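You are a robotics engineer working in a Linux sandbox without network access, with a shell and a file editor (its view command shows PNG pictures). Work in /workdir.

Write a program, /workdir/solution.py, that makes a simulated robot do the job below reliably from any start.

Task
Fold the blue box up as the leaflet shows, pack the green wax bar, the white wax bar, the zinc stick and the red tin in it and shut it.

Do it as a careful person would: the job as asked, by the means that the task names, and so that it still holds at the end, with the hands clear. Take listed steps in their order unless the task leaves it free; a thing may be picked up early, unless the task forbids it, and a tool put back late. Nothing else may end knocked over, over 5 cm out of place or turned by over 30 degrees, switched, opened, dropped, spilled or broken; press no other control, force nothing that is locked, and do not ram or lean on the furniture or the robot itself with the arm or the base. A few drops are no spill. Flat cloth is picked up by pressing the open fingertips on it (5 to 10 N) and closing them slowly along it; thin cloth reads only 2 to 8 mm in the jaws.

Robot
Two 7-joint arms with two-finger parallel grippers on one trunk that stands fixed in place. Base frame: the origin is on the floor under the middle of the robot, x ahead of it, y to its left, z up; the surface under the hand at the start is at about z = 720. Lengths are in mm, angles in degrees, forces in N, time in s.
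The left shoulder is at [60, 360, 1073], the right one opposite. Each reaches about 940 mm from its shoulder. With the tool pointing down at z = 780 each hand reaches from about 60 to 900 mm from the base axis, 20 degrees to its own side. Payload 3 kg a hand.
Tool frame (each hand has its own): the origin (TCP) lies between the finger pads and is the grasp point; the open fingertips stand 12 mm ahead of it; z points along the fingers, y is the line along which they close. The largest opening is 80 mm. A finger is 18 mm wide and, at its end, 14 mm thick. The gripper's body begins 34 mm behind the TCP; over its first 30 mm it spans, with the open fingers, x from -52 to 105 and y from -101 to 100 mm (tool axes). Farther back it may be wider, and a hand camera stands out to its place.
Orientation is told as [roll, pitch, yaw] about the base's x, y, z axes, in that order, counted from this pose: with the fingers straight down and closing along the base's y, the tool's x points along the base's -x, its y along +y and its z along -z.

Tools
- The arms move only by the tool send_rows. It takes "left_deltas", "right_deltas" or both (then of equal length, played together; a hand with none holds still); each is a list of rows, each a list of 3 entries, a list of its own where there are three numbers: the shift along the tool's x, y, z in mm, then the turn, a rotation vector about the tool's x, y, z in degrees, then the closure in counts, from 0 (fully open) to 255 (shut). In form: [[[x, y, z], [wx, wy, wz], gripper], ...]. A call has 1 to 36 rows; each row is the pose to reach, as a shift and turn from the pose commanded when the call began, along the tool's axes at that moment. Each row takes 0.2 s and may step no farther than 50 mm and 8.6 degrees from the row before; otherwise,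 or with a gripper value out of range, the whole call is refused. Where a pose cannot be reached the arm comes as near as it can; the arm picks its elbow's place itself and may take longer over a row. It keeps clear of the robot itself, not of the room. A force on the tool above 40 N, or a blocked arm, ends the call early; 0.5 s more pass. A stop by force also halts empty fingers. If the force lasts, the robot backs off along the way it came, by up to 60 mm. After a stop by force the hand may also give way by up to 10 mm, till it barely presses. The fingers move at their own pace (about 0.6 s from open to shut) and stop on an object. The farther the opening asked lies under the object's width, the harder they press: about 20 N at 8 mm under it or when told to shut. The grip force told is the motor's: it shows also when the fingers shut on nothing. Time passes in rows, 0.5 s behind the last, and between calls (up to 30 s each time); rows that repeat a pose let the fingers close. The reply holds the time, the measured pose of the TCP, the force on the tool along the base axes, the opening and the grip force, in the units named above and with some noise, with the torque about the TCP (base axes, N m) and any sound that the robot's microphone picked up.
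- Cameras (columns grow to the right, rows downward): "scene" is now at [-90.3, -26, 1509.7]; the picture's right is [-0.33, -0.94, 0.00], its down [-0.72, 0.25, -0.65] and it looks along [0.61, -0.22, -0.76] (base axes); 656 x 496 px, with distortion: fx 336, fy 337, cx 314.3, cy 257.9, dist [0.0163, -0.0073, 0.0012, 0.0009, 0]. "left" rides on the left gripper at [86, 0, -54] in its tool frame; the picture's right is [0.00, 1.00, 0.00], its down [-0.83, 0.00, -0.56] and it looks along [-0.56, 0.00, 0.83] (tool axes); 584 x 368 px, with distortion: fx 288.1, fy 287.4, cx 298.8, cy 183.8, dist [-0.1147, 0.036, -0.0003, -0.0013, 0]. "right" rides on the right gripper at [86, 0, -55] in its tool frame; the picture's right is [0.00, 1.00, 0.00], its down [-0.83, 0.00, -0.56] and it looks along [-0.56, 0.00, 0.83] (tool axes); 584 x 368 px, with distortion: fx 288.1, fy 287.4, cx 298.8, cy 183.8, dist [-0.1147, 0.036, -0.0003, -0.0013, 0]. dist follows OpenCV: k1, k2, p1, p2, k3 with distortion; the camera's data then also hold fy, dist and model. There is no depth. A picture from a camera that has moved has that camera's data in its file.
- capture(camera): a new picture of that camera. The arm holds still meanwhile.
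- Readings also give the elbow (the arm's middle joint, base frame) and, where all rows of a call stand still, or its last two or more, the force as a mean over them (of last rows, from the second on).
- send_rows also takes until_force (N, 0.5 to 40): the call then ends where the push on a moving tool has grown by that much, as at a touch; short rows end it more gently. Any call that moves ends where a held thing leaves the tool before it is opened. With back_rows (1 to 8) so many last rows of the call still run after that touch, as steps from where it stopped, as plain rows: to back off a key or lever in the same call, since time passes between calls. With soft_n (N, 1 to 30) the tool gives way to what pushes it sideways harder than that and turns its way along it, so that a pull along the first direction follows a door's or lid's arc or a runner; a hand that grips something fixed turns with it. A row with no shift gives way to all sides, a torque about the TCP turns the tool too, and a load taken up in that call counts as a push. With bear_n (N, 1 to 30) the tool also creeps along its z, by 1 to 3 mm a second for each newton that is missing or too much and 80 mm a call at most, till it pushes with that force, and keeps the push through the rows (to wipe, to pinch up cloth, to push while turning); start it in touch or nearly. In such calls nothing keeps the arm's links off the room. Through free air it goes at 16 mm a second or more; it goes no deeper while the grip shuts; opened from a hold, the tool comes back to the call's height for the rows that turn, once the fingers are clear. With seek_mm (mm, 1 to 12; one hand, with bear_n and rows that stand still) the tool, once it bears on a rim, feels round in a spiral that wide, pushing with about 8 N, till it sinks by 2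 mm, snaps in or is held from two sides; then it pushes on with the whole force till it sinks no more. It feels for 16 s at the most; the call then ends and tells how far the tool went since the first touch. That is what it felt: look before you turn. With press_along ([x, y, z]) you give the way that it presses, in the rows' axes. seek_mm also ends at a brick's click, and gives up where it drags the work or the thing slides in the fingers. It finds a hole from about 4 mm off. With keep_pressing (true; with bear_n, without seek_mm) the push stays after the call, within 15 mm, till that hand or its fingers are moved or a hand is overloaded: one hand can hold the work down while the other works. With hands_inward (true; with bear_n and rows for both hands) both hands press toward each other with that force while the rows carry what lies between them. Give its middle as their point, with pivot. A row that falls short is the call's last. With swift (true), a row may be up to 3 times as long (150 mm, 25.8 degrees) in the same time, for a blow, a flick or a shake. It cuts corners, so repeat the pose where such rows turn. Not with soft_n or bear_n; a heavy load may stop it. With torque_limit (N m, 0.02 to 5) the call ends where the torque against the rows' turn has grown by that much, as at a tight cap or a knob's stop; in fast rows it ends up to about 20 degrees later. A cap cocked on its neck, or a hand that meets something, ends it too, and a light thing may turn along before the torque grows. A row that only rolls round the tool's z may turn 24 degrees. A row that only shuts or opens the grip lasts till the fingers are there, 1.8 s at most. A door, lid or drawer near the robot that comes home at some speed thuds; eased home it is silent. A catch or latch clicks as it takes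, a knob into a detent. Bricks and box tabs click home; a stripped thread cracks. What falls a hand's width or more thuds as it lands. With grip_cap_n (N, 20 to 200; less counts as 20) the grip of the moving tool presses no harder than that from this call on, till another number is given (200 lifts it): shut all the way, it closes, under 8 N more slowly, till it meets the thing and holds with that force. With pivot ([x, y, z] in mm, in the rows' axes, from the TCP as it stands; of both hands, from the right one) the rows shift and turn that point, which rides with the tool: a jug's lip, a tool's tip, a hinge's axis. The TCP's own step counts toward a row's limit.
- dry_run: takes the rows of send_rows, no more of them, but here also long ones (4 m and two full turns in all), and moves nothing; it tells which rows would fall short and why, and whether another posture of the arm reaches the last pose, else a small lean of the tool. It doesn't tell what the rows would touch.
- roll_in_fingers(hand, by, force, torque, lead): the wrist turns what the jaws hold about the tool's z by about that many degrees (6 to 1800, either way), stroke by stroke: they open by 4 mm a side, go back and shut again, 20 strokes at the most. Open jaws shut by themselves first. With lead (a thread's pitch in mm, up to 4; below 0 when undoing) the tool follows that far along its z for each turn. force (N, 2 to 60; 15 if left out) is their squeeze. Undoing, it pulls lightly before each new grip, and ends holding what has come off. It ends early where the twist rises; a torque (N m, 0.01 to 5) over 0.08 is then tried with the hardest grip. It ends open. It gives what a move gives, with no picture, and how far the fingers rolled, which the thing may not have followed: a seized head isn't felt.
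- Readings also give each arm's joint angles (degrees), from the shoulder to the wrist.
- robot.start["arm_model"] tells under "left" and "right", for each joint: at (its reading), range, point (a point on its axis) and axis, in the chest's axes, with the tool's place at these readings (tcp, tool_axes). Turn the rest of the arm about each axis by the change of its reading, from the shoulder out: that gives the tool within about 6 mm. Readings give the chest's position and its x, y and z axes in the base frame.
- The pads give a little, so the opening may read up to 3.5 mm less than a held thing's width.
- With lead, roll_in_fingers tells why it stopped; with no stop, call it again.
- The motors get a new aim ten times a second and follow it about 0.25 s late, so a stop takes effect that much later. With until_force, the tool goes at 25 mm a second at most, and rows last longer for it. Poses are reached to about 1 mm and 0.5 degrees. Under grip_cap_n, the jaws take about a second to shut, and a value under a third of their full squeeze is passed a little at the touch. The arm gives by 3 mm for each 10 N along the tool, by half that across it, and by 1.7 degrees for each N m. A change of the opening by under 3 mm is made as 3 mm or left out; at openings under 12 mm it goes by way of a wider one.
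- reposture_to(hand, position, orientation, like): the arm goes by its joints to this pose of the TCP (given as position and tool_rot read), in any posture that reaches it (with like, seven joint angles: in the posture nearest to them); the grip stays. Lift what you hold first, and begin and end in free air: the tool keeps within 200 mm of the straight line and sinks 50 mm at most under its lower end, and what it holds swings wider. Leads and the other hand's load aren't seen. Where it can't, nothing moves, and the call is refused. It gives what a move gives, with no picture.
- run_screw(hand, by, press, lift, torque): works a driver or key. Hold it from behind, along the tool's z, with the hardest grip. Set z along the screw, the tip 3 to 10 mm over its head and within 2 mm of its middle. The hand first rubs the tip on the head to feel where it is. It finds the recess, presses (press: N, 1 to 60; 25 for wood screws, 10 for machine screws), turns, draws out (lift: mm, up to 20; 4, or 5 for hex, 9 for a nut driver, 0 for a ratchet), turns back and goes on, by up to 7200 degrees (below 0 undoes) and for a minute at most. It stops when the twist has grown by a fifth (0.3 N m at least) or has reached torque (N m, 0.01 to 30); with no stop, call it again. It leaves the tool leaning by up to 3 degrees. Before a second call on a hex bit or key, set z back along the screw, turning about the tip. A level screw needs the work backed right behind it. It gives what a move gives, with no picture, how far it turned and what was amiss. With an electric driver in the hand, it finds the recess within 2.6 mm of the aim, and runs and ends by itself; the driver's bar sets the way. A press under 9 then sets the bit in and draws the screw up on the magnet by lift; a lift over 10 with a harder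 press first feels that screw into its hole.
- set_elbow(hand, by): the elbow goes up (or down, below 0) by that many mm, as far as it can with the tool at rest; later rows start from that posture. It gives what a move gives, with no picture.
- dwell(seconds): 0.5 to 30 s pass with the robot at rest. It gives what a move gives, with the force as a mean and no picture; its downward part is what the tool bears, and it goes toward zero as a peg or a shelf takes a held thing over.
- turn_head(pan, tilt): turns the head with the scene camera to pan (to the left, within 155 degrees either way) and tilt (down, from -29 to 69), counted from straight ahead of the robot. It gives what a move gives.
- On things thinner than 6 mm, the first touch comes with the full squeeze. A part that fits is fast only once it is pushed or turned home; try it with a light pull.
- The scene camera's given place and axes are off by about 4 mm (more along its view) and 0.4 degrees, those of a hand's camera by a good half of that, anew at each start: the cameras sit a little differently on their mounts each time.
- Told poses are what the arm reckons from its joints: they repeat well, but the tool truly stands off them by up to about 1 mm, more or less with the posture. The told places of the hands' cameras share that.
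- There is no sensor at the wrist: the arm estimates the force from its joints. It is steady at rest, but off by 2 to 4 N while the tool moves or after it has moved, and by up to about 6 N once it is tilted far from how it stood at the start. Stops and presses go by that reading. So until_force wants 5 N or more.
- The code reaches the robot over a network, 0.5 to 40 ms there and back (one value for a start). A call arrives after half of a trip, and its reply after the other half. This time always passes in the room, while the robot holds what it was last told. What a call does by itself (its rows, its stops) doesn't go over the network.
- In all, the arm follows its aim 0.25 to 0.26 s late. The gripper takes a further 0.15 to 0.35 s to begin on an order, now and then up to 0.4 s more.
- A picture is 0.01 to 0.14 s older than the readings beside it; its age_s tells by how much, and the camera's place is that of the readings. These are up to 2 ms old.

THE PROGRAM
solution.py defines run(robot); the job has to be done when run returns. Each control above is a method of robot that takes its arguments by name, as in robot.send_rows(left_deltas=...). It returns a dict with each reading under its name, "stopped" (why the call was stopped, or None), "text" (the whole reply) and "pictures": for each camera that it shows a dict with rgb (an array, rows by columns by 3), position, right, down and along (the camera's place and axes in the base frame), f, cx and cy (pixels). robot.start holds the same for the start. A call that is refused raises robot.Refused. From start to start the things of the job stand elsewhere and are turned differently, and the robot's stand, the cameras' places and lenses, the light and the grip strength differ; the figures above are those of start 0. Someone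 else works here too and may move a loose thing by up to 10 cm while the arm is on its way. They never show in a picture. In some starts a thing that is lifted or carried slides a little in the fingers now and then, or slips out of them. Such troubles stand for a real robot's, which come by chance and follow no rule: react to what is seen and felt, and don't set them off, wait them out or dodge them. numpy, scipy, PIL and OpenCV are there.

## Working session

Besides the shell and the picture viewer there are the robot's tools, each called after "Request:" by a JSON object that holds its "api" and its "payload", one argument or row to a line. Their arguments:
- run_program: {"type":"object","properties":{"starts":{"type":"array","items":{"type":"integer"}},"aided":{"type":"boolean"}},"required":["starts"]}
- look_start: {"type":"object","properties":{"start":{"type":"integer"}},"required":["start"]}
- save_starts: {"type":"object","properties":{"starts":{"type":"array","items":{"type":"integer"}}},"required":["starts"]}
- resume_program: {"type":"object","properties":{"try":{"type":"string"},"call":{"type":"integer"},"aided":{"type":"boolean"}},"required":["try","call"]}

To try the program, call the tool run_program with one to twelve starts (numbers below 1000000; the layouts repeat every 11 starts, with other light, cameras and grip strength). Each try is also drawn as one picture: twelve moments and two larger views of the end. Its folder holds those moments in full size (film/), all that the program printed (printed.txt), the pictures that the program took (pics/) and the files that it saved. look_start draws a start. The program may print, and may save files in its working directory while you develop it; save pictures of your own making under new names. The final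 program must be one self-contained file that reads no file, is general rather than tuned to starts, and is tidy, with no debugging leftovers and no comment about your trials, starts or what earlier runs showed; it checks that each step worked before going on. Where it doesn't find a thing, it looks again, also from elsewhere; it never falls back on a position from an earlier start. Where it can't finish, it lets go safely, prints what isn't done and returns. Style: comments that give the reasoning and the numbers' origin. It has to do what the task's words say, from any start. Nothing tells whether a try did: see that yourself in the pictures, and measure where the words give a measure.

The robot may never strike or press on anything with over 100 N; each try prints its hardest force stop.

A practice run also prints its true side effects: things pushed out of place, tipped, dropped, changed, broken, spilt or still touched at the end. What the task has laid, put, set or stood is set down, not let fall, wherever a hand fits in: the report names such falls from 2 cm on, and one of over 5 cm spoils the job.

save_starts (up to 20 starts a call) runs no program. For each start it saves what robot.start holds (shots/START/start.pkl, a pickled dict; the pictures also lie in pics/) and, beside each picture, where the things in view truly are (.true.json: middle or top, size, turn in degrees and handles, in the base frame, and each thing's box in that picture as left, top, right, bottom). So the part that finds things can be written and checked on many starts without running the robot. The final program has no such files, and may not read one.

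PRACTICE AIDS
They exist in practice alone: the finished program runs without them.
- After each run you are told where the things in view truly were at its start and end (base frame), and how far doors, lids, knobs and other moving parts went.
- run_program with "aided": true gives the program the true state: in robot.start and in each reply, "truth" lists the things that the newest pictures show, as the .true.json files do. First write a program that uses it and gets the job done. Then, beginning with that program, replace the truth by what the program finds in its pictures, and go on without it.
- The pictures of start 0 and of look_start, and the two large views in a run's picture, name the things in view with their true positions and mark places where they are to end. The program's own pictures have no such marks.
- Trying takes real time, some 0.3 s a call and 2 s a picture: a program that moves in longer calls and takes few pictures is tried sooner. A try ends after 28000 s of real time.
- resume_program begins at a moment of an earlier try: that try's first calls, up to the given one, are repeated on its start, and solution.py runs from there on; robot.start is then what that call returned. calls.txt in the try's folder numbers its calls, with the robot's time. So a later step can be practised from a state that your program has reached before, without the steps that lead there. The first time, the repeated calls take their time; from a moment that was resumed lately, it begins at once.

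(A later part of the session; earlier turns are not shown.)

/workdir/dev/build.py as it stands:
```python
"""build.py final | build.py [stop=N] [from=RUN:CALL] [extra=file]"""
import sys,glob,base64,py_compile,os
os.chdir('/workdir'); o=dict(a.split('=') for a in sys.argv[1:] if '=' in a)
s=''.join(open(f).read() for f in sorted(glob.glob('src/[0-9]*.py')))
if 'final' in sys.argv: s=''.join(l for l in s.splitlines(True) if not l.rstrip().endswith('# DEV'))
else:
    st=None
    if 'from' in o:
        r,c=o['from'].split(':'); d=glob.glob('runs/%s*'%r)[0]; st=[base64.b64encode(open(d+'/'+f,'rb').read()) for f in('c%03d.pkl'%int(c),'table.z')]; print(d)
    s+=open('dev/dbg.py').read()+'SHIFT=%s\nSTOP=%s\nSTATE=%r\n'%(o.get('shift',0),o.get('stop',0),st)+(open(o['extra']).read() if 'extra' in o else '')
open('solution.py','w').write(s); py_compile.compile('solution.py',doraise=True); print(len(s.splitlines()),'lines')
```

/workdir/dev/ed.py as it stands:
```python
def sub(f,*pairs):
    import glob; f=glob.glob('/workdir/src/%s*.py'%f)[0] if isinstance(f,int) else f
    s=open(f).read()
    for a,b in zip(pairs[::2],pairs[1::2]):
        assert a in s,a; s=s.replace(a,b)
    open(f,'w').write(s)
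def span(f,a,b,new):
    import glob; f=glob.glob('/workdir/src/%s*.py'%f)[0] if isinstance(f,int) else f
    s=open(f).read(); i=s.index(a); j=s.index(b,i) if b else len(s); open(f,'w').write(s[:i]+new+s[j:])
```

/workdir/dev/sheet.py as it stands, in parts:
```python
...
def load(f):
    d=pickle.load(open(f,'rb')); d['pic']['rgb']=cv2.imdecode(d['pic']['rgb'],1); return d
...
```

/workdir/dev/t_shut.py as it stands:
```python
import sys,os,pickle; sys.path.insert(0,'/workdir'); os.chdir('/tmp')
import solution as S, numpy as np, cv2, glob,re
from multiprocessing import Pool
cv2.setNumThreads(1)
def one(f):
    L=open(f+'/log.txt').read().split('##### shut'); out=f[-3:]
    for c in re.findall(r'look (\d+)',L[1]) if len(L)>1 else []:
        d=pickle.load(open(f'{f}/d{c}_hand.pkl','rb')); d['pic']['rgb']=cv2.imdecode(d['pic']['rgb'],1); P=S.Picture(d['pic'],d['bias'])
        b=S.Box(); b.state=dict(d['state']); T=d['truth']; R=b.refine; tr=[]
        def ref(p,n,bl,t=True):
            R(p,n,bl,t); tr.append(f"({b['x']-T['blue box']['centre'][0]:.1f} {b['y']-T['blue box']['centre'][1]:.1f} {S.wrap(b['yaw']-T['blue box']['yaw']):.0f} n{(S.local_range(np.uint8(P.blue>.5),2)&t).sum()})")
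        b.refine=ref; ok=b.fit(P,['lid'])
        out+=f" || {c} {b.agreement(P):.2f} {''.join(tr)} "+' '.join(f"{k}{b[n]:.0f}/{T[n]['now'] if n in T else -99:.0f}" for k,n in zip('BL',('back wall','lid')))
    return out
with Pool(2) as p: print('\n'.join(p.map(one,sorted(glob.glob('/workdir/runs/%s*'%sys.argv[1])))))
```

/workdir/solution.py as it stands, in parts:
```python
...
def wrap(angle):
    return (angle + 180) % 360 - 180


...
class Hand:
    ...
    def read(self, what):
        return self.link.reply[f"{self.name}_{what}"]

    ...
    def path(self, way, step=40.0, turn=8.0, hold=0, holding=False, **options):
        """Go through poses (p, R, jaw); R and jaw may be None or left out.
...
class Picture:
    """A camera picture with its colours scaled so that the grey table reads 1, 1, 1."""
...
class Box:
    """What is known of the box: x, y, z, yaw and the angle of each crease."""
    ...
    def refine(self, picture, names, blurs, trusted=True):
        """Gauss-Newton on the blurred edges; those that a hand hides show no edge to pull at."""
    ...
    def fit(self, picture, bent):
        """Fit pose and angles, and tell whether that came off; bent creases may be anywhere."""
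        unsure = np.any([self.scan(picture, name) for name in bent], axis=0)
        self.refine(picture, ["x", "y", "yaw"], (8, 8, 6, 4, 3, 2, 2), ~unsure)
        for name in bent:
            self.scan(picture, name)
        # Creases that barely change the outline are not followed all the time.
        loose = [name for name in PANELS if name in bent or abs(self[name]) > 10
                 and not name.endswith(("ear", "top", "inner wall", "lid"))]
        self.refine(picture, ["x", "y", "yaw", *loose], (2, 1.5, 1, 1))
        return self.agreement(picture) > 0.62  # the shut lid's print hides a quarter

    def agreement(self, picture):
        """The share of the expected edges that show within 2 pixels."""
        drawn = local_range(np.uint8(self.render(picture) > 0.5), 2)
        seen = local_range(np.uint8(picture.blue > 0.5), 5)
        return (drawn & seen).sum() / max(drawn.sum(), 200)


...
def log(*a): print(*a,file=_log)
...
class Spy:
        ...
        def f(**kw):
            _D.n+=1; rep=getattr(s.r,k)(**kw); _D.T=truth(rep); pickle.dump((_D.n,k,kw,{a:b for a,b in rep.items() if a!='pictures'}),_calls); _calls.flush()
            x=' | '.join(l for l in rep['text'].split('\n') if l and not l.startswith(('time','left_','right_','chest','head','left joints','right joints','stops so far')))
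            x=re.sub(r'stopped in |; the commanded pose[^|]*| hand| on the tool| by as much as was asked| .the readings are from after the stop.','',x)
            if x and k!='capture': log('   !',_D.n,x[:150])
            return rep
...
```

```bash
cd /workdir && cat src/4_plan*
```

```text
# ---------------------------------------------------------------- room on the table

def hidden_by_arms(picture, link):
    """The cells that the arms may hide, each link taken as 120 mm in radius."""
    rays = GRID - picture.eye
    rays /= norm(rays)[..., None]
    hidden = np.zeros(GRID.shape[:2], bool)
    for hand in (link.left, link.right):
        shoulder, elbow, tool = [*SHOULDER[hand.name], 1073], hand.read("elbow"), hand.pose()[0]
        for point in (*np.linspace(shoulder, elbow, 5), *np.linspace(elbow, tool + 300 * Z, 6),
                      *np.linspace(tool + 300 * Z, tool, 5)):
            sight = point - picture.eye
            hidden |= rays @ sight > np.sqrt(max(0, sight @ sight - 120 ** 2))
    return hidden


def depth_in(region):
    """A map of how far each cell lies inside that region; negative outside."""
    return CELL * (distance_transform_edt(region) - distance_transform_edt(~region))


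def cores(region, radius):
    """The parts of a region that a disc of that radius fits in."""
    return depth_in(depth_in(region) > radius) > -radius


def lookup(chart, points):
    cells = (np.asarray(points)[..., :2] - CORNER) / CELL
    return map_coordinates(chart, np.moveaxis(cells, -1, 0), order=1, mode="nearest")


def placed(points, poses):
    """Box-frame points (x, y) as they lie for each box pose (x, y, yaw)."""
    x, y, yaw = np.moveaxis(np.asarray(poses, float)[..., None], -2, 0)
    u, v = np.transpose(points)
    return np.stack([x + u * cos(yaw) - v * sin(yaw), y + u * sin(yaw) + v * cos(yaw)], axis=-1)


def lattice(*ranges):
    axes = np.meshgrid(*(np.arange(low, high + 1.0, step) for low, high, step in ranges))
    return np.stack(axes, axis=-1).reshape(-1, len(ranges))


def short_of(value, wanted):
    return np.maximum(0, wanted - value)


BLANK = np.vstack([lattice((-130, 130, 20), (-116, 220, 24)),
                   lattice((-85, 85, 17), (-155, 266, 21))])

# The panels in the order of work, with points that the hand needs 45 mm of room around.
# At a station the lid points to the robot's right, so the box's left is its far side, where
# the gripper's body reaches toward the leaflet, and its right is near the shoulder.
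WORK = {"left side": [(-217, 45)], "right side": [(153, 45)],
        "right front ear": [(0, -90)], "left front ear": [(-145, -90), (-95, -180)],
        "front wall": [(-20, -230)], "left back ear": [(-145, 90)], "right back ear": [(120, 95)],
        "back wall": [(0, 340)], "lid flap": [(0, 200)],
        "right lid wing": [(190, 215)], "left lid wing": [(-205, 163), (-215, 250), (-222, 323)],
        "lid": [(110, 140)]}


class Table:
    """Maps of the distance to the table's edge and to all that must stay untouched."""

    def __init__(self, picture, hidden, box):
        rgb = cv2.GaussianBlur(picture.rgb, (0, 0), 1)
        light = np.log(rgb.mean(2))
        grey = (picture.sample(rgb.min(2) / rgb.max(2), GRID) > 0.86) & ~hidden
        step = picture.sample(local_range(light, 3), GRID)
        light = picture.sample(light, GRID)
        # Bare table is grey and evenly lit, and it comes in large patches. Blank and leaflet cut
        # off smaller ones; those that are the leaflet's own paper are 0.16 to 0.4 lighter.
        patches = label(cores(grey & (abs(light) < 0.5) & (step < 0.045), 9))[0]
        sizes = np.bincount(patches.ravel(), minlength=2)[1:]
        shades = np.bincount(patches.ravel(), light.ravel(), 2)[1:] / np.maximum(sizes, 1)
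        cut_off = (sizes * CELL ** 2 > 100 ** 2) & (shades < shades[sizes.argmax()] + 0.07)
        bare = np.isin(patches, 1 + np.flatnonzero(cut_off | (sizes > 0.2 * sizes.max())))
        if bare.sum() * CELL ** 2 < 400 ** 2:
            raise Mishap("the table does not show")
        # It goes on into the shadows at the foot of things.
        gap, nearest = distance_transform_edt(~bare, return_indices=True)
        bare |= grey & (gap * CELL < 30) & (light < light[tuple(nearest)] + 0.03)
        floor = (picture.sample(rgb[..., 0] / rgb[..., 2], GRID) > 1.4) & ~hidden
        self.edge = self.rectangle(GRID[bare][::7], GRID[floor][::7])
        on_blank = depth_in(stamp([p for p, _ in box.sheets()], bare.shape, CORNER) > 0) > -12
        self.clutter = (self.edge > 15) & ~bare & ~hidden & ~on_blank
        # For now only what is far larger than the things; the 25 gives it back its corners.
        self.room = depth_in(~cores(self.clutter, 70)) - 25
        self.clutter &= (patches == 0) | (self.room < 0)

    @staticmethod
    def rectangle(inner, outer):
        """The depth in the rectangle about the inner points that takes in fewest outer ones."""
        def depth(points, yaw):
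            axes = rot(Z, yaw)[:, :2]
            low, high = np.percentile(inner @ axes, [0.1, 99.9], axis=0)
            return np.minimum(points @ axes - low, high - points @ axes).min(-1)

        yaw = min(np.arange(-45, 45, 0.5), key=lambda yaw: (depth(outer, yaw) > -15).sum())
        return depth(GRID, yaw)

    def set_apart(self, things):
        """Once the things are found, all other clutter counts as an obstacle."""
        for thing in things:
            self.clutter &= (norm(GRID - thing.place) > thing.radius + 30) | (self.room < -35)
        self.room = depth_in(~cores(self.clutter, 18))

    def lack(self, poses, name):
        """By how many mm box poses (x, y, yaw) fall short for the work on that panel.

        Upright, a hand reaches some 780 mm from its shoulder. Nearer than 335 mm its
        elbow is at the limit, and the arm swings about to get there.
        """
        left = norm(placed([(-110, -105), (-66, -49), (0, 0)], poses) - SHOULDER["left"])
        right = norm(placed([*WORK[name], (0, 100), (0, 200)], poses) - SHOULDER["right"])
        return norm(np.stack([
            short_of(755, left.max(-1)), short_of(778, right.max(-1)), short_of(right.min(-1), 350),
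            short_of(lookup(self.room, placed(WORK[name], poses)).min(-1), 45),
            short_of(lookup(self.room, placed(BLANK[BLANK[:, 0] < -120], poses)).min(-1), 25),
            short_of(lookup(self.edge, placed([(92, -110), (92, 236)], poses)).min(-1), 25)], -1))

    def choose_stations(self):
        """The box pose for each panel: one for all, unless the leaflet leaves too little room."""
        poses = lattice((380, 660, 5), (-290, -130, 10), (176, 194, 3))
        lacks = {name: self.lack(poses, name) for name in WORK}
        awkward = (0.3 * norm(poses - [540, -205, 191])
                   + 2 * sum(np.minimum(lack, 20) for lack in lacks.values()))
        stations, chosen = {}, None
        for name, lack in lacks.items():
            if chosen is None or lack[chosen] > lack.min() + 8:
                chosen = (2 * lack ** 2 + awkward).argmin()
            stations[name] = poses[chosen]
        return stations

    def choose_route(self, start, station):
        """Box poses from start to station, by way of the halfway pose that keeps clearest."""
        end = np.array([*station[:2], start[2] + wrap(station[2] - start[2])])
        halfway = (start + end) / 2 + lattice((-80, 80, 20), (-160, 80, 20), (-40, 40, 20))
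        routes = np.concatenate([np.linspace(start, halfway, 10),
                                 np.linspace(halfway, end, 10)[1:]]).swapaxes(0, 1)
        room = lookup(self.room, placed(BLANK, routes)).min(2)
        edge = lookup(self.edge, placed([(0, -20), (0, 150)], routes)).min(2)
        # No more is asked on the way than its two ends have.
        cost = sum(short_of(gap, np.linspace(*np.minimum(gap[0, [0, -1]], wanted), 19)) ** 2
                   for gap, wanted in ((room, 35), (edge, 70))).sum(1)
        return routes[(cost + (np.diff(routes, axis=1) ** 2).sum((1, 2)) / 100).argmin()]

    def choose_parking(self, thing, others, route, stations):
        """A place for that thing, clear of the others, the route and the stations to come.

        By the last station it should lie before the box's front, so that it can be
        carried in low, not over the lid. None means that it lies well where it is.
        """
        spots = np.vstack([thing.place, GRID[::3, ::3][self.edge[::3, ::3] > 20]])
        last = stations["lid"]
        x, y, _ = ((spots - [*last[:2], TABLE]) @ rot(Z, last[2])).T
        hands = np.vstack([BLANK, lattice((-160, 160, 20), (-125, 295, 20))])
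        used = [*placed(BLANK, route), *placed(hands, list(stations.values()))]
        if "front wall" in stations:  # the fingers need a lane to roll it up
            used.append(placed(lattice((-15, 15, 15), (-270, -150, 20)), stations["front wall"]))
        lacks = [short_of(KDTree(np.vstack(used)).query(spots[:, :2])[0], thing.radius + 25),
                 3 * short_of(lookup(self.edge, spots), thing.size[0] / 2 + 22),
                 short_of(lookup(self.room, spots), 90),
                 short_of(735, norm(spots[:, :2] - SHOULDER["right"])),
                 *(short_of(norm(spots - other.place), other.radius + 62) for other in others),
                 (y > -60) * (18 if "right back ear" in stations else 35)]
        lack = norm(np.transpose(lacks))
        if lack[0] < lack.min() + 12:
            return None
        awkward = 0.1 * np.hypot(x, y) + 0.7 * short_of(lookup(self.room, spots), 150)
        return spots[(lack ** 2 + awkward).argmin()]

    def choose_opening(self, place, solid):
        """A spot near that place where a thing can lie or topple clear of those solid points."""
        spots = GRID[::3, ::3][self.edge[::3, ::3] > 20]
        reach = norm(spots[:, :2] - SHOULDER["right"])
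        tall = solid[solid[:, 2] > TABLE + 55]  # as high as the gripper's body
        lacks = [short_of(KDTree(solid[:, :2]).query(spots[:, :2])[0], 80),
                 3 * short_of(KDTree(tall[:, :2]).query(spots[:, :2])[0], 180),
                 3 * short_of(lookup(self.edge, spots), 80),
                 short_of(lookup(self.room, spots), 130),
                 short_of(reach, 400), short_of(700, reach)]
        return spots[(np.square(lacks).sum(0) + norm(spots - place)).argmin()]

    def choose_way(self, start, end, others):
        """Points to carry a thing along: over bare table, where a slip would do least harm."""
        halfway = (start + end) / 2 + lattice((-150, 150, 25), (-50, 50, 50), (0, 0, 1))
        ways = np.concatenate([np.linspace(start, halfway, 7),
                               np.linspace(halfway, end, 7)[1:]]).swapaxes(0, 1)
        lacks = [short_of(lookup(self.room, ways), 75), 2 * short_of(lookup(self.edge, ways), 35),
                 *(short_of(norm(ways - other.place), other.radius + 35) / 2 for other in others)]
        cost = np.square(lacks).sum((0, 2))
        return ways[(cost + 20 * norm(np.diff(ways, axis=1)).sum(1)).argmin()]
```

```bash
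cd /workdir && cat src/1_head* src/2_arm*
```

```text
"""Fold the blue mailer box, pack four things in it and shut it.

The leaflet's way: sides up, front ears in, front wall up and rolled over until
its tabs sit in the floor's slots, back ears in, back wall up, wings and flap
folded, lid shut with wings and flap inside. One hand pins the box while the
other bends it, and the right hand's camera measures every crease afterwards.

A crease keeps only about 0.6 of the angle it was bent to, so a panel that has
to stand by itself is bent to some 150 degrees. The flap is left springy on
purpose: wedged against the front wall, it is what holds the lid shut.

Units are mm, degrees, N and s. Box frame: origin on the table under the middle
of the floor, y toward the lid, z up.
"""
import re
from contextlib import suppress
from itertools import chain, product

import cv2
import numpy as np
from scipy.ndimage import distance_transform_edt, label, map_coordinates
from scipy.optimize import minimize
from scipy.spatial import KDTree
from scipy.spatial.transform import Rotation

TABLE = 720.0
X, Y, Z = np.eye(3)
SHOULDER = {"left": np.array([60.0, 360.0]), "right": np.array([60.0, -360.0])}
TIP, FINGER = 12.0, 14.0  # a fingertip's lead over the TCP, and its thickness
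DOWN = np.diag([-1.0, 1.0, -1.0])  # the tool's axes at roll = pitch = yaw = 0
CAMERA = np.array([86.0, 0.0, -55.0])  # the hand camera, in the tool frame
GIVE = np.array([0.3, 0.3, 0.42])  # how far an arm and the card under it yield, mm per N
SET_TIME = 7.0  # a held crease takes its set with a time constant of about 3 s


class Mishap(Exception):
    """A step went wrong in a way that a new look and another go may mend."""


class OutOfReach(Mishap):
    """The arm cannot get to a pose from the posture it is in."""


class GiveUp(Exception):
    """The job cannot be finished."""


def sin(angle):
    return np.sin(np.radians(angle))


def cos(angle):
    return np.cos(np.radians(angle))


def bearing(v):
    return np.degrees(np.arctan2(v[1], v[0]))


def wrap(angle):
    return (angle + 180) % 360 - 180


def norm(v):
    return np.linalg.norm(v, axis=-1)


def rot(axis, angle):
    return cv2.Rodrigues(np.radians(angle) * np.asarray(axis, float))[0]


def upright(camera_side):
    """Tool axes with the fingers straight down and the hand camera on that side."""
    return np.stack([camera_side, np.cross(-Z, camera_side), -Z], axis=1)


def leaning(camera_side, angle):
    """As upright, with the wrist leaning toward the camera's side by that angle."""
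    return upright(camera_side) @ rot(Y, -angle)


# ---------------------------------------------------------------- the arms

class Link:
    """The robot, its newest readings and its two hands."""

    def __init__(self, robot):
        self.robot, self.reply = robot, robot.start
        self.left, self.right = Hand(self, "left"), Hand(self, "right")


class Hand:
    """One arm, driven by poses in the base frame: (p, R, jaw) is its command."""

    def __init__(self, link, name):
        self.link, self.robot, self.name = link, link.robot, name
        self.side = 1 if name == "right" else -1
        self.p, self.R = self.pose()
        self.jaw = self.read("gripper_width")
        self.zero = np.zeros(3)

    def read(self, what):
        return self.link.reply[f"{self.name}_{what}"]

    def pose(self):
        turn = Rotation.from_euler("xyz", self.read("tool_rot"), degrees=True)
        return np.array(self.read("position"), float), turn.as_matrix() @ DOWN

    def point(self, in_tool):
        """Where a point of the tool is measured to be."""
        p, R = self.pose()
        return p + R @ in_tool

    def tare(self):
        self.zero = np.array(self.read("contact_force"), float)

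    def force(self):
        return self.read("contact_force") - self.zero

    def path(self, way, step=40.0, turn=8.0, hold=0, holding=False, **options):
        """Go through poses (p, R, jaw); R and jaw may be None or left out.

        Card that gives way between the jaws also reads as a held thing leaving
        the tool, so that stop counts as a mishap only when holding is set.
        """
        poses = [(self.p, self.R, self.jaw)]
        for goal in way:
            p0, R0, _ = last = poses[-1]
            p, R, jaw = (old if new is None else new
                         for new, old in zip((*goal, None, None), last))
            swing = Rotation.from_matrix(R0.T @ R).as_rotvec(degrees=True)
            count = int(max(1, np.ceil(norm(p - p0) / step), np.ceil(norm(swing) / turn)))
            poses += [(p0 + (p - p0) * k, R0 @ rot(swing, k), jaw)
                      for k in np.arange(1, count + 1) / count]
        poses = poses[1:] + poses[-1:] * hold
        while poses:
            batch = poses[:36]
            rows = [[(self.R.T @ (p - self.p)).tolist(),
                     Rotation.from_matrix(self.R.T @ R).as_rotvec(degrees=True).tolist(),
                     int(round(np.clip(255 * (1 - jaw / 80), 0, 255)))] for p, R, jaw in batch]
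            reply = self.robot.send_rows(**{self.name + "_deltas": rows}, **options)
            self.link.reply = reply
            self.p, self.R, self.jaw = batch[-1]
            played = len(batch)
            if reply["stopped"] or "out of reach" in reply["text"]:
                self.p, self.R = self.pose()
                why = reply["stopped"]
                other = self.link.left if self.name == "right" else self.link.right
                pressing = other.p, other.R
                if why:  # a stop also takes the push off the other hand
                    other.p, other.R = other.pose()
                row = re.search(r"row (\d+).*held thing", why or "")
                if holding or not row:
                    self.jaw = self.jaw if holding else self.read("gripper_width")
                    raise Mishap(why) if why else OutOfReach(f"the {self.name} arm falls short")
                other.move(*pressing, step=3, hold=1)
                played = max(1, int(row.group(1)) - 1)
            poses = poses[played:]

    def move(self, p, R=None, jaw=None, **options):
        self.path([(p, R, jaw)], **options)

    def set_jaw(self, jaw, **options):
        """Open or shut on the spot; the first row lasts until the fingers are there."""
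        self.move(None, None, jaw, hold=2, **options)
        return self.read("gripper_width")

    def dwell(self, seconds):
        self.link.reply = self.robot.dwell(seconds=seconds)

    def press(self, force):
        """Settle on a push straight down, with no sideways load left."""
        for trial in range(4):
            lack = force * Z - self.force()
            if trial and abs(lack[2]) < 2.5 and norm(lack[:2]) < 3.5:
                break
            self.move(self.p - GIVE * lack, step=4, hold=2)

    def hold_down(self, point, camera_side, lean, jaw, force=24.0, height=110.0):
        """Pin the card to the table with the fingertips, the wrist leaning out of the way."""
        R, corner = leaning(camera_side, lean), np.array([9 * np.sign(lean), 0, TIP])
        p = point - R @ corner
        self.fly(p + 70 * Z, R, jaw, height)
        self.move(p + 8 * Z, hold=2)
        self.tare()
        self.move(p - 2 * Z, step=3, hold=2)
        self.press(force)
        if abs(self.point(corner)[2] - point[2]) > 6:
            raise Mishap(f"the {self.name} hand found no hold on the box")

    def lower_to(self, p):
        """Go down to p, or until the load touches; tell how far short of p that was."""
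        try:
            self.move(p, step=5, hold=1, holding=True, until_force=7)
        except Mishap as mishap:
            if "force on the tool changed" not in str(mishap):
                raise
        return self.pose()[0][2] - p[2]

    def rise(self, height):
        """Take off any push gently, then go straight up to that height over the table."""
        p = self.pose()[0]
        if p[2] - self.p[2] > 2:
            self.move(p + 4 * Z, step=4)
        if self.p[2] < TABLE + height - 1:
            with suppress(OutOfReach):  # the next flight finds another posture
                self.move(np.array([*self.p[:2], TABLE + height]))

    def twist(self, p, R):
        """How far that pose turns the last joint from the middle of its +-164 degrees.

        The hand is mounted 45 degrees off that middle.
        """
        Q = R @ DOWN
        yaw = bearing([Q[0, 0] + Q[1, 1], Q[1, 0] - Q[0, 1]])
        return wrap(yaw - bearing(p[:2] - SHOULDER[self.name]) - 45 * self.side)

    def fly(self, p, R, jaw=None, height=110.0):
        """Travel at that height to the spot over p, and leave the descent to the caller.

        The posture asked for swings the elbow outward, so the two wrists can
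        work close together.
        """
        self.rise(min(height, 130))
        if jaw is not None and abs(jaw - self.read("gripper_width")) > 1.5:
            self.move(None, None, jaw, grip_cap_n=200)
        top = np.array([*p[:2], max(p[2], TABLE + height)])
        swing = self.side * bearing(p[:2] - SHOULDER[self.name])
        like = [swing - 35, 25, 35, 120, -21, 35, -45 - self.side * self.twist(p, R)]
        angles = Rotation.from_matrix(R @ DOWN).as_euler("xyz", degrees=True)
        try:
            self.link.reply = self.robot.reposture_to(
                hand=self.name, position=top.tolist(), orientation=angles.tolist(), like=like)
        except self.robot.Refused:  # close to the shoulder, rows reach where this does not
            self.move(top, R)
        self.p, self.R = top, R
        if self.link.reply["stopped"]:
            self.p, self.R = self.pose()
            raise Mishap(self.link.reply["stopped"])
```

```bash
cd /workdir && python3 dev/build.py && time python3 dev/t_shut.py 142
```

```text
2029 lines
275 || 675 0.95 (3.8 3.2 -1 n303)(0.7 1.2 -0 n2563) B38/44 L8/2 || 698 0.92 (1.5 1.8 0 n309)(1.4 1.6 0 n2163) B86/87 L93/94
279 || 832 0.95 (1.7 1.1 1 n885)(1.0 -1.0 -0 n3519) B42/44 L3/4 || 855 0.93 (0.6 3.3 -1 n851)(0.5 2.0 -1 n2937) B85/87 L94/94
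280 || 753 0.53 (4.1 7.0 5 n366)(4.1 4.8 2 n2726) B35/45 L0/4 || 776 0.93 (1.2 -0.5 0 n354)(0.5 0.7 -0 n2308) B87/87 L92/94
281 || 775 0.72 (3.8 6.8 3 n45)(4.3 4.6 1 n2370) B40/45 L2/5 || 798 0.74 (0.3 0.9 1 n63)(0.1 0.8 0 n1912) B87/87 L91/94
283 || 679 0.44 (0.3 9.4 -1 n339)(0.1 6.6 -0 n2664) B28/45 L16/5 || 702 0.29 (-0.5 14.9 -1 n357)(-1.2 13.7 -0 n2181) B86/87 L97/94 || 704 0.00 (127.0 604.0 35 n934)(127.0 604.0 35 n1173) B88/-99 L91/94 || 706 0.03 (291.6 87.3 68 n2727)(289.2 87.4 67 n2764) B87/87 L93/94 || 711 0.00 (886.0 -80.0 85 n1617)(886.0 -80.0 85 n1617) B0/87 L0/94
285 || 807 0.85 (2.2 7.2 2 n17)(1.3 5.2 1 n2166) B47/44 L1/10 || 830 0.74 (1.4 3.1 1 n18)(1.8 2.0 0 n1844) B86/87 L92/94
287 || 805 0.96 (2.7 2.5 0 n513)(1.2 0.5 -0 n2637) B37/44 L14/6 || 828 0.74 (1.5 2.1 0 n522)(1.2 -0.7 -0 n2353) B87/87 L90/93
288 || 771 0.59 (7.5 7.9 -0 n54)(3.7 6.3 0 n2304) B45/45 L1/7 || 794 0.92 (1.0 4.1 -1 n25)(0.7 1.6 -0 n1876) B84/87 L94/94
289 || 700 0.95 (1.7 4.5 1 n604)(0.8 1.2 0 n2947) B38/45 L13/6 || 723 0.93 (1.0 1.7 0 n643)(0.5 1.5 -0 n2590) B86/87 L93/94
293 || 741 0.58 (-3.3 -6.4 -4 n116)(-2.4 -4.8 -2 n2437) B43/45 L12/8 || 764 0.93 (0.7 -0.1 1 n119)(0.3 -0.1 1 n2024) B87/87 L91/94
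295 || 730 0.81 (2.0 3.1 1 n393)(1.1 0.8 -0 n2758) B41/45 L6/5 || 753 0.92 (1.5 1.0 0 n405)(1.0 1.4 0 n2339) B86/87 L93/94
real	0m11.364s
user	0m20.961s
sys	0m1.077s
```

```bash
cd /workdir && cat > dev/t_shut2.py <<'E'
import sys,os,pickle; sys.path.insert(0,'/workdir'); os.chdir('/tmp')
import solution as S, numpy as np, cv2, glob,re
from multiprocessing import Pool
cv2.setNumThreads(1)
def one(f):
    L=open(f+'/log.txt').read().split('##### shut'); out=''
    for c in re.findall(r'look (\d+)',L[1])[:2] if len(L)>1 else []:
        d=pickle.load(open(f'{f}/d{c}_hand.pkl','rb')); d['pic']['rgb']=cv2.imdecode(d['pic']['rgb'],1); P=S.Picture(d['pic'],d['bias'])
        out+='\n'+f[-3:]+' '+c
        for mode in ('mask','all','skip'):
            b=S.Box(); b.state=dict(d['state']); T=d['truth']; R=b.refine
            def ref(p,n,bl,t=True):
                if bl[0]==8 and mode=='skip': return
                R(p,n,bl,True if mode=='all' else t)
            b.refine=ref; ok=b.fit(P,['lid'])
            out+=f" || {mode} {b.agreement(P):.2f} ({b['x']-T['blue box']['centre'][0]:4.1f} {b['y']-T['blue box']['centre'][1]:4.1f} {S.wrap(b['yaw']-T['blue box']['yaw']):2.0f}) "+' '.join(f"{k}{b[n]:2.0f}/{T[n]['now'] if n in T else -99:2.0f}" for k,n in zip('BL',('back wall','lid')))
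    return out
with Pool(2) as p: print(''.join(p.map(one,sorted(sum((glob.glob('/workdir/runs/%s*'%a) for a in sys.argv[1:]),[])))))
E
time python3 dev/t_shut2.py 141 142; sed -n 286,372p src/6_job.py
```

```text
276 772 || mask 0.94 ( 0.2  1.4 -0) B36/44 L13/ 5 || all 0.95 ( 0.0  1.2 -0) B36/44 L13/ 5 || skip 0.95 (-0.0  1.3 -0) B37/44 L12/ 5
276 795 || mask 0.75 ( 1.2  1.7  0) B86/87 L92/94 || all 0.86 (-0.6  4.8  0) B81/87 L92/94 || skip 0.87 (-0.8  2.0  0) B85/87 L88/94
277 731 || mask 0.81 ( 2.7  3.2  0) B36/44 L 8/ 3 || all 0.96 ( 1.1  1.7  0) B37/44 L11/ 3 || skip 0.96 ( 1.2  1.8  0) B36/44 L11/ 3
277 754 || mask 0.78 ( 2.0  0.4 -0) B87/87 L90/94 || all 0.76 ( 1.9  1.7 -0) B86/87 L92/94 || skip 0.73 ( 2.7 -0.4 -0) B89/87 L88/94
278 853 || mask 0.94 ( 0.8 -0.9 -1) B38/45 L14/ 7 || all 0.94 ( 0.8 -0.8 -1) B38/45 L15/ 7 || skip 0.95 ( 0.7 -0.7 -1) B37/45 L15/ 7
278 876 || mask 0.91 ( 1.5 -0.9  0) B88/87 L91/93 || all 0.85 (-0.3 -0.2  0) B86/87 L89/93 || skip 0.87 (-0.3 -0.6  0) B86/87 L88/93
279 888 || mask 0.95 ( 1.1 -0.7  0) B44/44 L 5/ 7 || all 0.98 ( 0.5 -0.7  0) B38/44 L13/ 7 || skip 0.98 ( 0.6 -0.8 -0) B38/44 L13/ 7
279 911 || mask 0.94 ( 0.3  1.7  0) B86/87 L93/94 || all 0.93 ( 0.8  0.8  0) B87/87 L91/94 || skip 0.94 ( 0.5  0.7  0) B87/87 L91/94
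280 762 || mask 0.83 ( 1.8  0.5  0) B42/45 L13/11 || all 0.96 ( 0.6 -0.1  0) B42/45 L15/11 || skip 0.96 ( 0.6 -0.2  0) B41/45 L16/11
280 785 || mask 0.93 ( 0.8  1.4  1) B86/87 L92/94 || all 0.93 ( 1.5  0.2  1) B88/87 L90/94 || skip 0.76 ( 1.5 -0.2  1) B89/87 L89/94
281 780 || mask 0.69 (-0.5  0.4 -0) B38/45 L21/13 || all 0.69 (-0.5  0.4 -0) B39/45 L20/13 || skip 0.69 (-0.4  0.5 -0) B40/45 L19/13
281 803 || mask 0.92 ( 0.9  0.3 -0) B87/87 L91/94 || all 0.92 ( 0.9  0.1 -0) B88/87 L91/94 || skip 0.75 (-1.2  0.5 -0) B86/87 L88/94
282 807 || mask 0.95 (-0.2 -1.6 -0) B46/44 L 3/ 5 || all 0.95 (-0.1 -0.1 -0) B39/44 L11/ 5 || skip 0.96 (-0.1 -0.2 -0) B38/44 L13/ 5
282 830 || mask 0.79 ( 0.3  1.6  1) B87/87 L88/94 || all 0.73 (-0.4  1.9  1) B86/87 L88/94 || skip 0.89 (-0.4  1.4  1) B87/87 L87/94
284 721 || mask 0.78 ( 1.3  0.6 -0) B46/45 L 0/ 7 || all 0.93 (-0.0 -0.4 -0) B39/45 L14/ 7 || skip 0.93 (-0.1 -0.5 -0) B39/45 L13/ 7
284 744 || mask 0.76 ( 0.9 -1.6  0) B89/87 L88/93 || all 0.86 (-1.3  1.3  0) B84/87 L89/93 || skip 0.75 ( 0.9 -1.5  0) B88/87 L88/93
275 675 || mask 0.95 ( 0.7  1.2 -0) B38/44 L 8/ 2 || all 0.96 ( 0.4  1.0 -0) B37/44 L10/ 2 || skip 0.96 ( 0.4  1.1 -0) B37/44 L 9/ 2
275 698 || mask 0.92 ( 1.4  1.6  0) B86/87 L93/94 || all 0.92 ( 1.2  1.5  0) B86/87 L93/94 || skip 0.83 ( 0.5 -1.2  0) B89/87 L85/94
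279 832 || mask 0.95 ( 1.0 -1.0 -0) B42/44 L 3/ 4 || all 0.98 ( 0.6 -1.1 -0) B38/44 L10/ 4 || skip 0.98 ( 0.6 -1.0 -0) B37/44 L11/ 4
279 855 || mask 0.93 ( 0.5  2.0 -1) B85/87 L94/94 || all 0.93 ( 1.0  0.4 -1) B87/87 L92/94 || skip 0.93 (-0.2  1.1 -1) B86/87 L93/94
280 753 || mask 0.53 ( 4.1  4.8  2) B35/45 L 0/ 4 || all 0.97 (-0.0  0.5  0) B40/45 L 9/ 4 || skip 0.97 ( 0.1  0.2  0) B41/45 L 8/ 4
280 776 || mask 0.93 ( 0.5  0.7 -0) B87/87 L92/94 || all 0.93 ( 0.8  0.2 -0) B87/87 L91/94 || skip 0.93 ( 0.1 -0.1 -0) B88/87 L91/94
281 775 || mask 0.72 ( 4.3  4.6  1) B40/45 L 2/ 5 || all 0.95 ( 1.1  1.1  0) B38/45 L13/ 5 || skip 0.95 ( 1.0  0.9  0) B39/45 L12/ 5
281 798 || mask 0.74 ( 0.1  0.8  0) B87/87 L91/94 || all 0.75 ( 0.1 -0.1  0) B88/87 L89/94 || skip 0.74 ( 0.1  0.2  0) B88/87 L90/94
283 679 || mask 0.44 ( 0.1  6.6 -0) B28/45 L16/ 5 || all 0.98 ( 0.3  1.1 -0) B38/45 L13/ 5 || skip 0.98 ( 0.2  1.1 -0) B37/45 L14/ 5
283 702 || mask 0.29 (-1.2 13.7 -0) B86/87 L97/94 || all 0.74 ( 1.0 -1.0  0) B86/87 L91/94 || skip 0.81 ( 0.6 -1.6  0) B87/87 L90/94
285 807 || mask 0.85 ( 1.3  5.2  1) B47/44 L 1/10 || all 0.94 ( 0.2  1.6  0) B36/44 L19/10 || skip 0.94 ( 0.3  1.6  0) B36/44 L19/10
285 830 || mask 0.74 ( 1.8  2.0  0) B86/87 L92/94 || all 0.91 ( 1.6  1.4  0) B87/87 L91/94 || skip 0.84 (-0.3  1.1  0) B87/87 L88/94
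287 805 || mask 0.96 ( 1.2  0.5 -0) B37/44 L14/ 6 || all 0.95 ( 1.1  0.4 -0) B38/44 L13/ 6 || skip 0.95 ( 1.1  0.5 -0) B37/44 L13/ 6
287 828 || mask 0.74 ( 1.2 -0.7 -0) B87/87 L90/93 || all 0.81 (-0.8  1.0 -0) B85/87 L89/93 || skip 0.80 (-0.1  0.2 -0) B86/87 L89/93
288 771 || mask 0.59 ( 3.7  6.3  0) B45/45 L 1/ 7 || all 0.96 ( 0.7  0.6  0) B38/45 L14/ 7 || skip 0.96 ( 0.7  0.6  0) B37/45 L15/ 7
288 794 || mask 0.92 ( 0.7  1.6 -0) B84/87 L94/94 || all 0.87 ( 0.1  0.7 -0) B85/87 L92/94 || skip 0.86 (-0.8  1.8 -0) B83/87 L90/94
289 700 || mask 0.95 ( 0.8  1.2  0) B38/45 L13/ 6 || all 0.96 ( 0.7  0.0  0) B38/45 L13/ 6 || skip 0.95 ( 0.7  0.4  0) B38/45 L14/ 6
289 723 || mask 0.93 ( 0.5  1.5 -0) B86/87 L93/94 || all 0.93 ( 0.6  1.0 -0) B87/87 L92/94 || skip 0.76 ( 0.7  0.2 -0) B88/87 L89/94
293 741 || mask 0.58 (-2.4 -4.8 -2) B43/45 L12/ 8 || all 0.96 ( 0.4 -0.0 -0) B40/45 L14/ 8 || skip 0.96 ( 0.3  0.0 -0) B39/45 L15/ 8
293 764 || mask 0.93 ( 0.3 -0.1  1) B87/87 L91/94 || all 0.92 ( 0.4  0.3  1) B87/87 L92/94 || skip 0.68 (-1.1 -0.2  0) B88/87 L87/94
295 730 || mask 0.81 ( 1.1  0.8 -0) B41/45 L 6/ 5 || all 0.95 ( 0.3  0.1 -0) B40/45 L11/ 5 || skip 0.95 ( 0.3  0.2 -0) B39/45 L11/ 5
295 753 || mask 0.92 ( 1.0  1.4  0) B86/87 L93/94 || all 0.92 ( 1.6 -0.5  0) B88/87 L90/94 || skip 0.82 (-0.1  0.5  0) B86/87 L88/94
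        finally:
            thing.place = np.array([*hand.point(-R.T @ grip)[:2], TABLE])
            thing.trail = way[::-4]
        thing.yaw += swing
        hand.move(None, None, min(80, held + 6 + 20 * awkward), hold=3)
        hand.move(hand.p + 30 * Z, step=10)
        if thing.standing:
            self.topple(thing)
        hand.rise(170)

    def take(self, thing, p, width):
        """Go down to p and grip; with no width given, grip whatever depth the fingers reach."""
        hand = self.right
        try:
            hand.move(p + (60 if thing.upset else 30) * Z)
            if hand.lower_to(p) > 4:
                if width:
                    raise Mishap(f"the fingers met something beside the {thing.name}")
                hand.move(hand.pose()[0] + 3 * Z)
            hand.move(None, None, width - 10 if width else 5, hold=6, grip_cap_n=20)
            held = hand.read("gripper_width")
            log("grip", held, hand.read("gripper_force"))  # DEV
            if held < 16 or width and abs(held + 1.5 - width) > 4:  # the pads give 1.5
                raise Mishap(f"the jaws did not get the {thing.name}")
        except Mishap:
            thing.upset, thing.misses = True, thing.misses + 1
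            raise
        thing.misses = 0
        return held

    def way_out(self, thing):
        """The short shift that takes a thing clearest of what hems it in."""
        solid = self.around(thing)
        solid = KDTree(solid[solid[:, 2] > TABLE + 9, :2])
        rim = thing.place + thing.rim(thing.yaw, 0)

        def crowding(shift):
            passed = np.vstack([rim + k * shift for k in (0.3, 0.6, 1)])
            return short_of(solid.query(passed[:, :2])[0], 25).sum()

        return min((rot(Z, turn) @ [18, 0, 0] for turn in range(0, 360, 15)), key=crowding)

    def slide(self, thing, shift):
        """Draw a thing along by its top, unless it lies up on something; tell whether it went."""
        hand, top = self.right, thing.place + (thing.size[2] + TIP) * Z
        hand.fly(top, upright(self.easier(top, self.box.axes[:, 1])), 0, height=170)
        hand.move(top + 50 * Z, hold=2)
        hand.tare()
        low = hand.lower_to(top) < CARD + 4
        if low:
            hand.press(6)
            note(hand, "on top")  # DEV
            hand.move(hand.p + shift, step=1.5, hold=1)
            note(hand, "drawn %s" % shift)  # DEV
            thing.place = thing.place + shift
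        hand.rise(170)
        return low

    def topple(self, thing):
        """Tip a standing thing over, away from the table's edge."""
        hand, (along, across, _) = self.right, rot(Z, thing.yaw).T
        ahead = max(across, -across,
                    key=lambda ahead: lookup(self.table.edge, [thing.place + 60 * ahead])[0])
        _, thickness, height = thing.size
        p = thing.place + (40 - thickness / 2) * ahead + (0.72 * height + TIP) * Z
        hand.fly(p - 8 * ahead, upright(self.easier(p, along)), 80, height=130)
        hand.lower_to(p - 8 * ahead)
        # The pad rises as it pushes, so that the thing tips and does not slide.
        hand.path([(p,), (p + 14 * ahead + 9 * Z,), (p + 38 * ahead + 12 * Z,)], step=3)

    def clear_way(self, name):
        """Plan the box's route to that panel's station, and set aside what is in the way."""
        route = self.table.choose_route(self.box_pose(), self.stations[name])
        coming = dict(list(self.stations.items())[list(WORK).index(name):])
        loose = [thing for thing in self.things if thing not in self.packed]
        for thing in loose:
            def parking():
                others = [other for other in loose if other is not thing]
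                return self.table.choose_parking(thing, others, route, coming)

            def parked():
                self.left_away()
                self.look_for(thing, thing.trail)
                return parking() is None and not thing.standing

            if parking() is not None:
                self.until(f"the {thing.name} out of the way", parked,
real	0m45.704s
user	1m20.107s
sys	0m4.336s
```

```bash
cd /workdir && python3 - <<'E'
exec(open('dev/ed.py').read())
sub(3,'''        self.refine(picture, ["x", "y", "yaw"], (8, 8, 6, 4, 3, 2, 2), ~unsure)
''','''        unsure &= "lid" not in bent  # it can cover the whole tray, so its own edges have to serve
        self.refine(picture, ["x", "y", "yaw"], (8, 8, 6, 4, 3, 2, 2), ~unsure)
''')
E
python3 dev/build.py && python3 dev/t_shut.py 142 | cut -c1-140
python3 dev/build.py final && python3 - <<'E'
import ast,re,builtins
s=open('/workdir/solution.py').read(); t=ast.parse(s)
print('long',[i+1 for i,l in enumerate(s.splitlines()) if len(l)>100])
print('left',re.findall(r'\b(?:DEV|log|note|keep|report|report_thing|spy|resume|checkpoint|where|traceback|truth|open)\(',s))
names={n.id for n in ast.walk(t) if isinstance(n,ast.Name) and isinstance(n.ctx,ast.Load)}
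defd={n.id for n in ast.walk(t) if isinstance(n,ast.Name) and not isinstance(n.ctx,ast.Load)}|{n.name for n in ast.walk(t) if isinstance(n,(ast.FunctionDef,ast.ClassDef,ast.ExceptHandler))}|{a.arg for a in ast.walk(t) if isinstance(a,ast.arg)}|{(a.asname or a.name) for n in ast.walk(t) if isinstance(n,(ast.Import,ast.ImportFrom)) for a in n.names}
print('undefined',names-defd-set(dir(builtins)))
attrs={n.attr for n in ast.walk(t) if isinstance(n,ast.Attribute)}
print('unused',{d for d in defd if d and d not in names and d not in attrs})
print('DEV' in s, 'truth' in s)
E
cp solution.py dev/final_143.py; rm -rf dev/src_143; cp -r src dev/src_143
```

```text
2030 lines
275 || 675 0.96 (0.7 0.3 -0 n2563)(0.4 1.0 -0 n2563) B37/44 L10/2 || 698 0.92 (1.6 0.8 0 n2163)(1.2 1.5 0 n2163) B86/87 L93/94
279 || 832 0.98 (0.7 -1.4 -0 n3519)(0.6 -1.1 -0 n3519) B38/44 L10/4 || 855 0.93 (1.1 -0.1 -1 n2937)(1.0 0.4 -1 n2937) B87/87 L92/94
280 || 753 0.97 (-0.0 1.1 0 n2726)(-0.0 0.5 0 n2726) B40/45 L9/4 || 776 0.93 (0.3 -0.2 -0 n2308)(0.8 0.2 -0 n2308) B87/87 L91/94
281 || 775 0.95 (1.2 0.9 0 n2370)(1.1 1.1 0 n2370) B38/45 L13/5 || 798 0.75 (-0.3 0.3 0 n1912)(0.1 -0.1 0 n1912) B88/87 L89/94
283 || 679 0.98 (0.5 0.2 -0 n2664)(0.3 1.1 -0 n2664) B38/45 L13/5 || 702 0.74 (0.6 -1.1 0 n2181)(1.0 -1.0 0 n2181) B86/87 L91/94 || 704 0.00
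285 || 807 0.94 (0.2 1.8 0 n2166)(0.2 1.6 0 n2166) B36/44 L19/10 || 830 0.91 (1.6 1.4 0 n1844)(1.6 1.4 0 n1844) B87/87 L91/94
287 || 805 0.95 (1.3 -0.1 -0 n2637)(1.1 0.4 -0 n2637) B38/44 L13/6 || 828 0.81 (0.6 -0.6 -0 n2353)(-0.8 1.0 -0 n2353) B85/87 L89/93
288 || 771 0.96 (0.7 0.0 0 n2304)(0.7 0.6 0 n2304) B38/45 L14/7 || 794 0.87 (1.0 -0.5 -0 n1876)(0.1 0.7 -0 n1876) B85/87 L92/94
289 || 700 0.96 (1.1 -0.8 0 n2947)(0.7 0.0 0 n2947) B38/45 L13/6 || 723 0.93 (0.7 0.5 -0 n2590)(0.6 1.0 -0 n2590) B87/87 L92/94
293 || 741 0.96 (0.6 -0.1 -0 n2437)(0.4 -0.0 -0 n2437) B40/45 L14/8 || 764 0.92 (0.5 -0.3 1 n2024)(0.4 0.3 1 n2024) B87/87 L92/94
295 || 730 0.95 (0.4 0.1 -0 n2758)(0.3 0.1 -0 n2758) B40/45 L11/5 || 753 0.92 (0.9 -0.0 0 n2339)(1.6 -0.5 0 n2339) B88/87 L90/94
1914 lines
long []
left ['where(', 'log(']
undefined set()
unused {'_', '__init__', '__getitem__', 'run'}
False False
```

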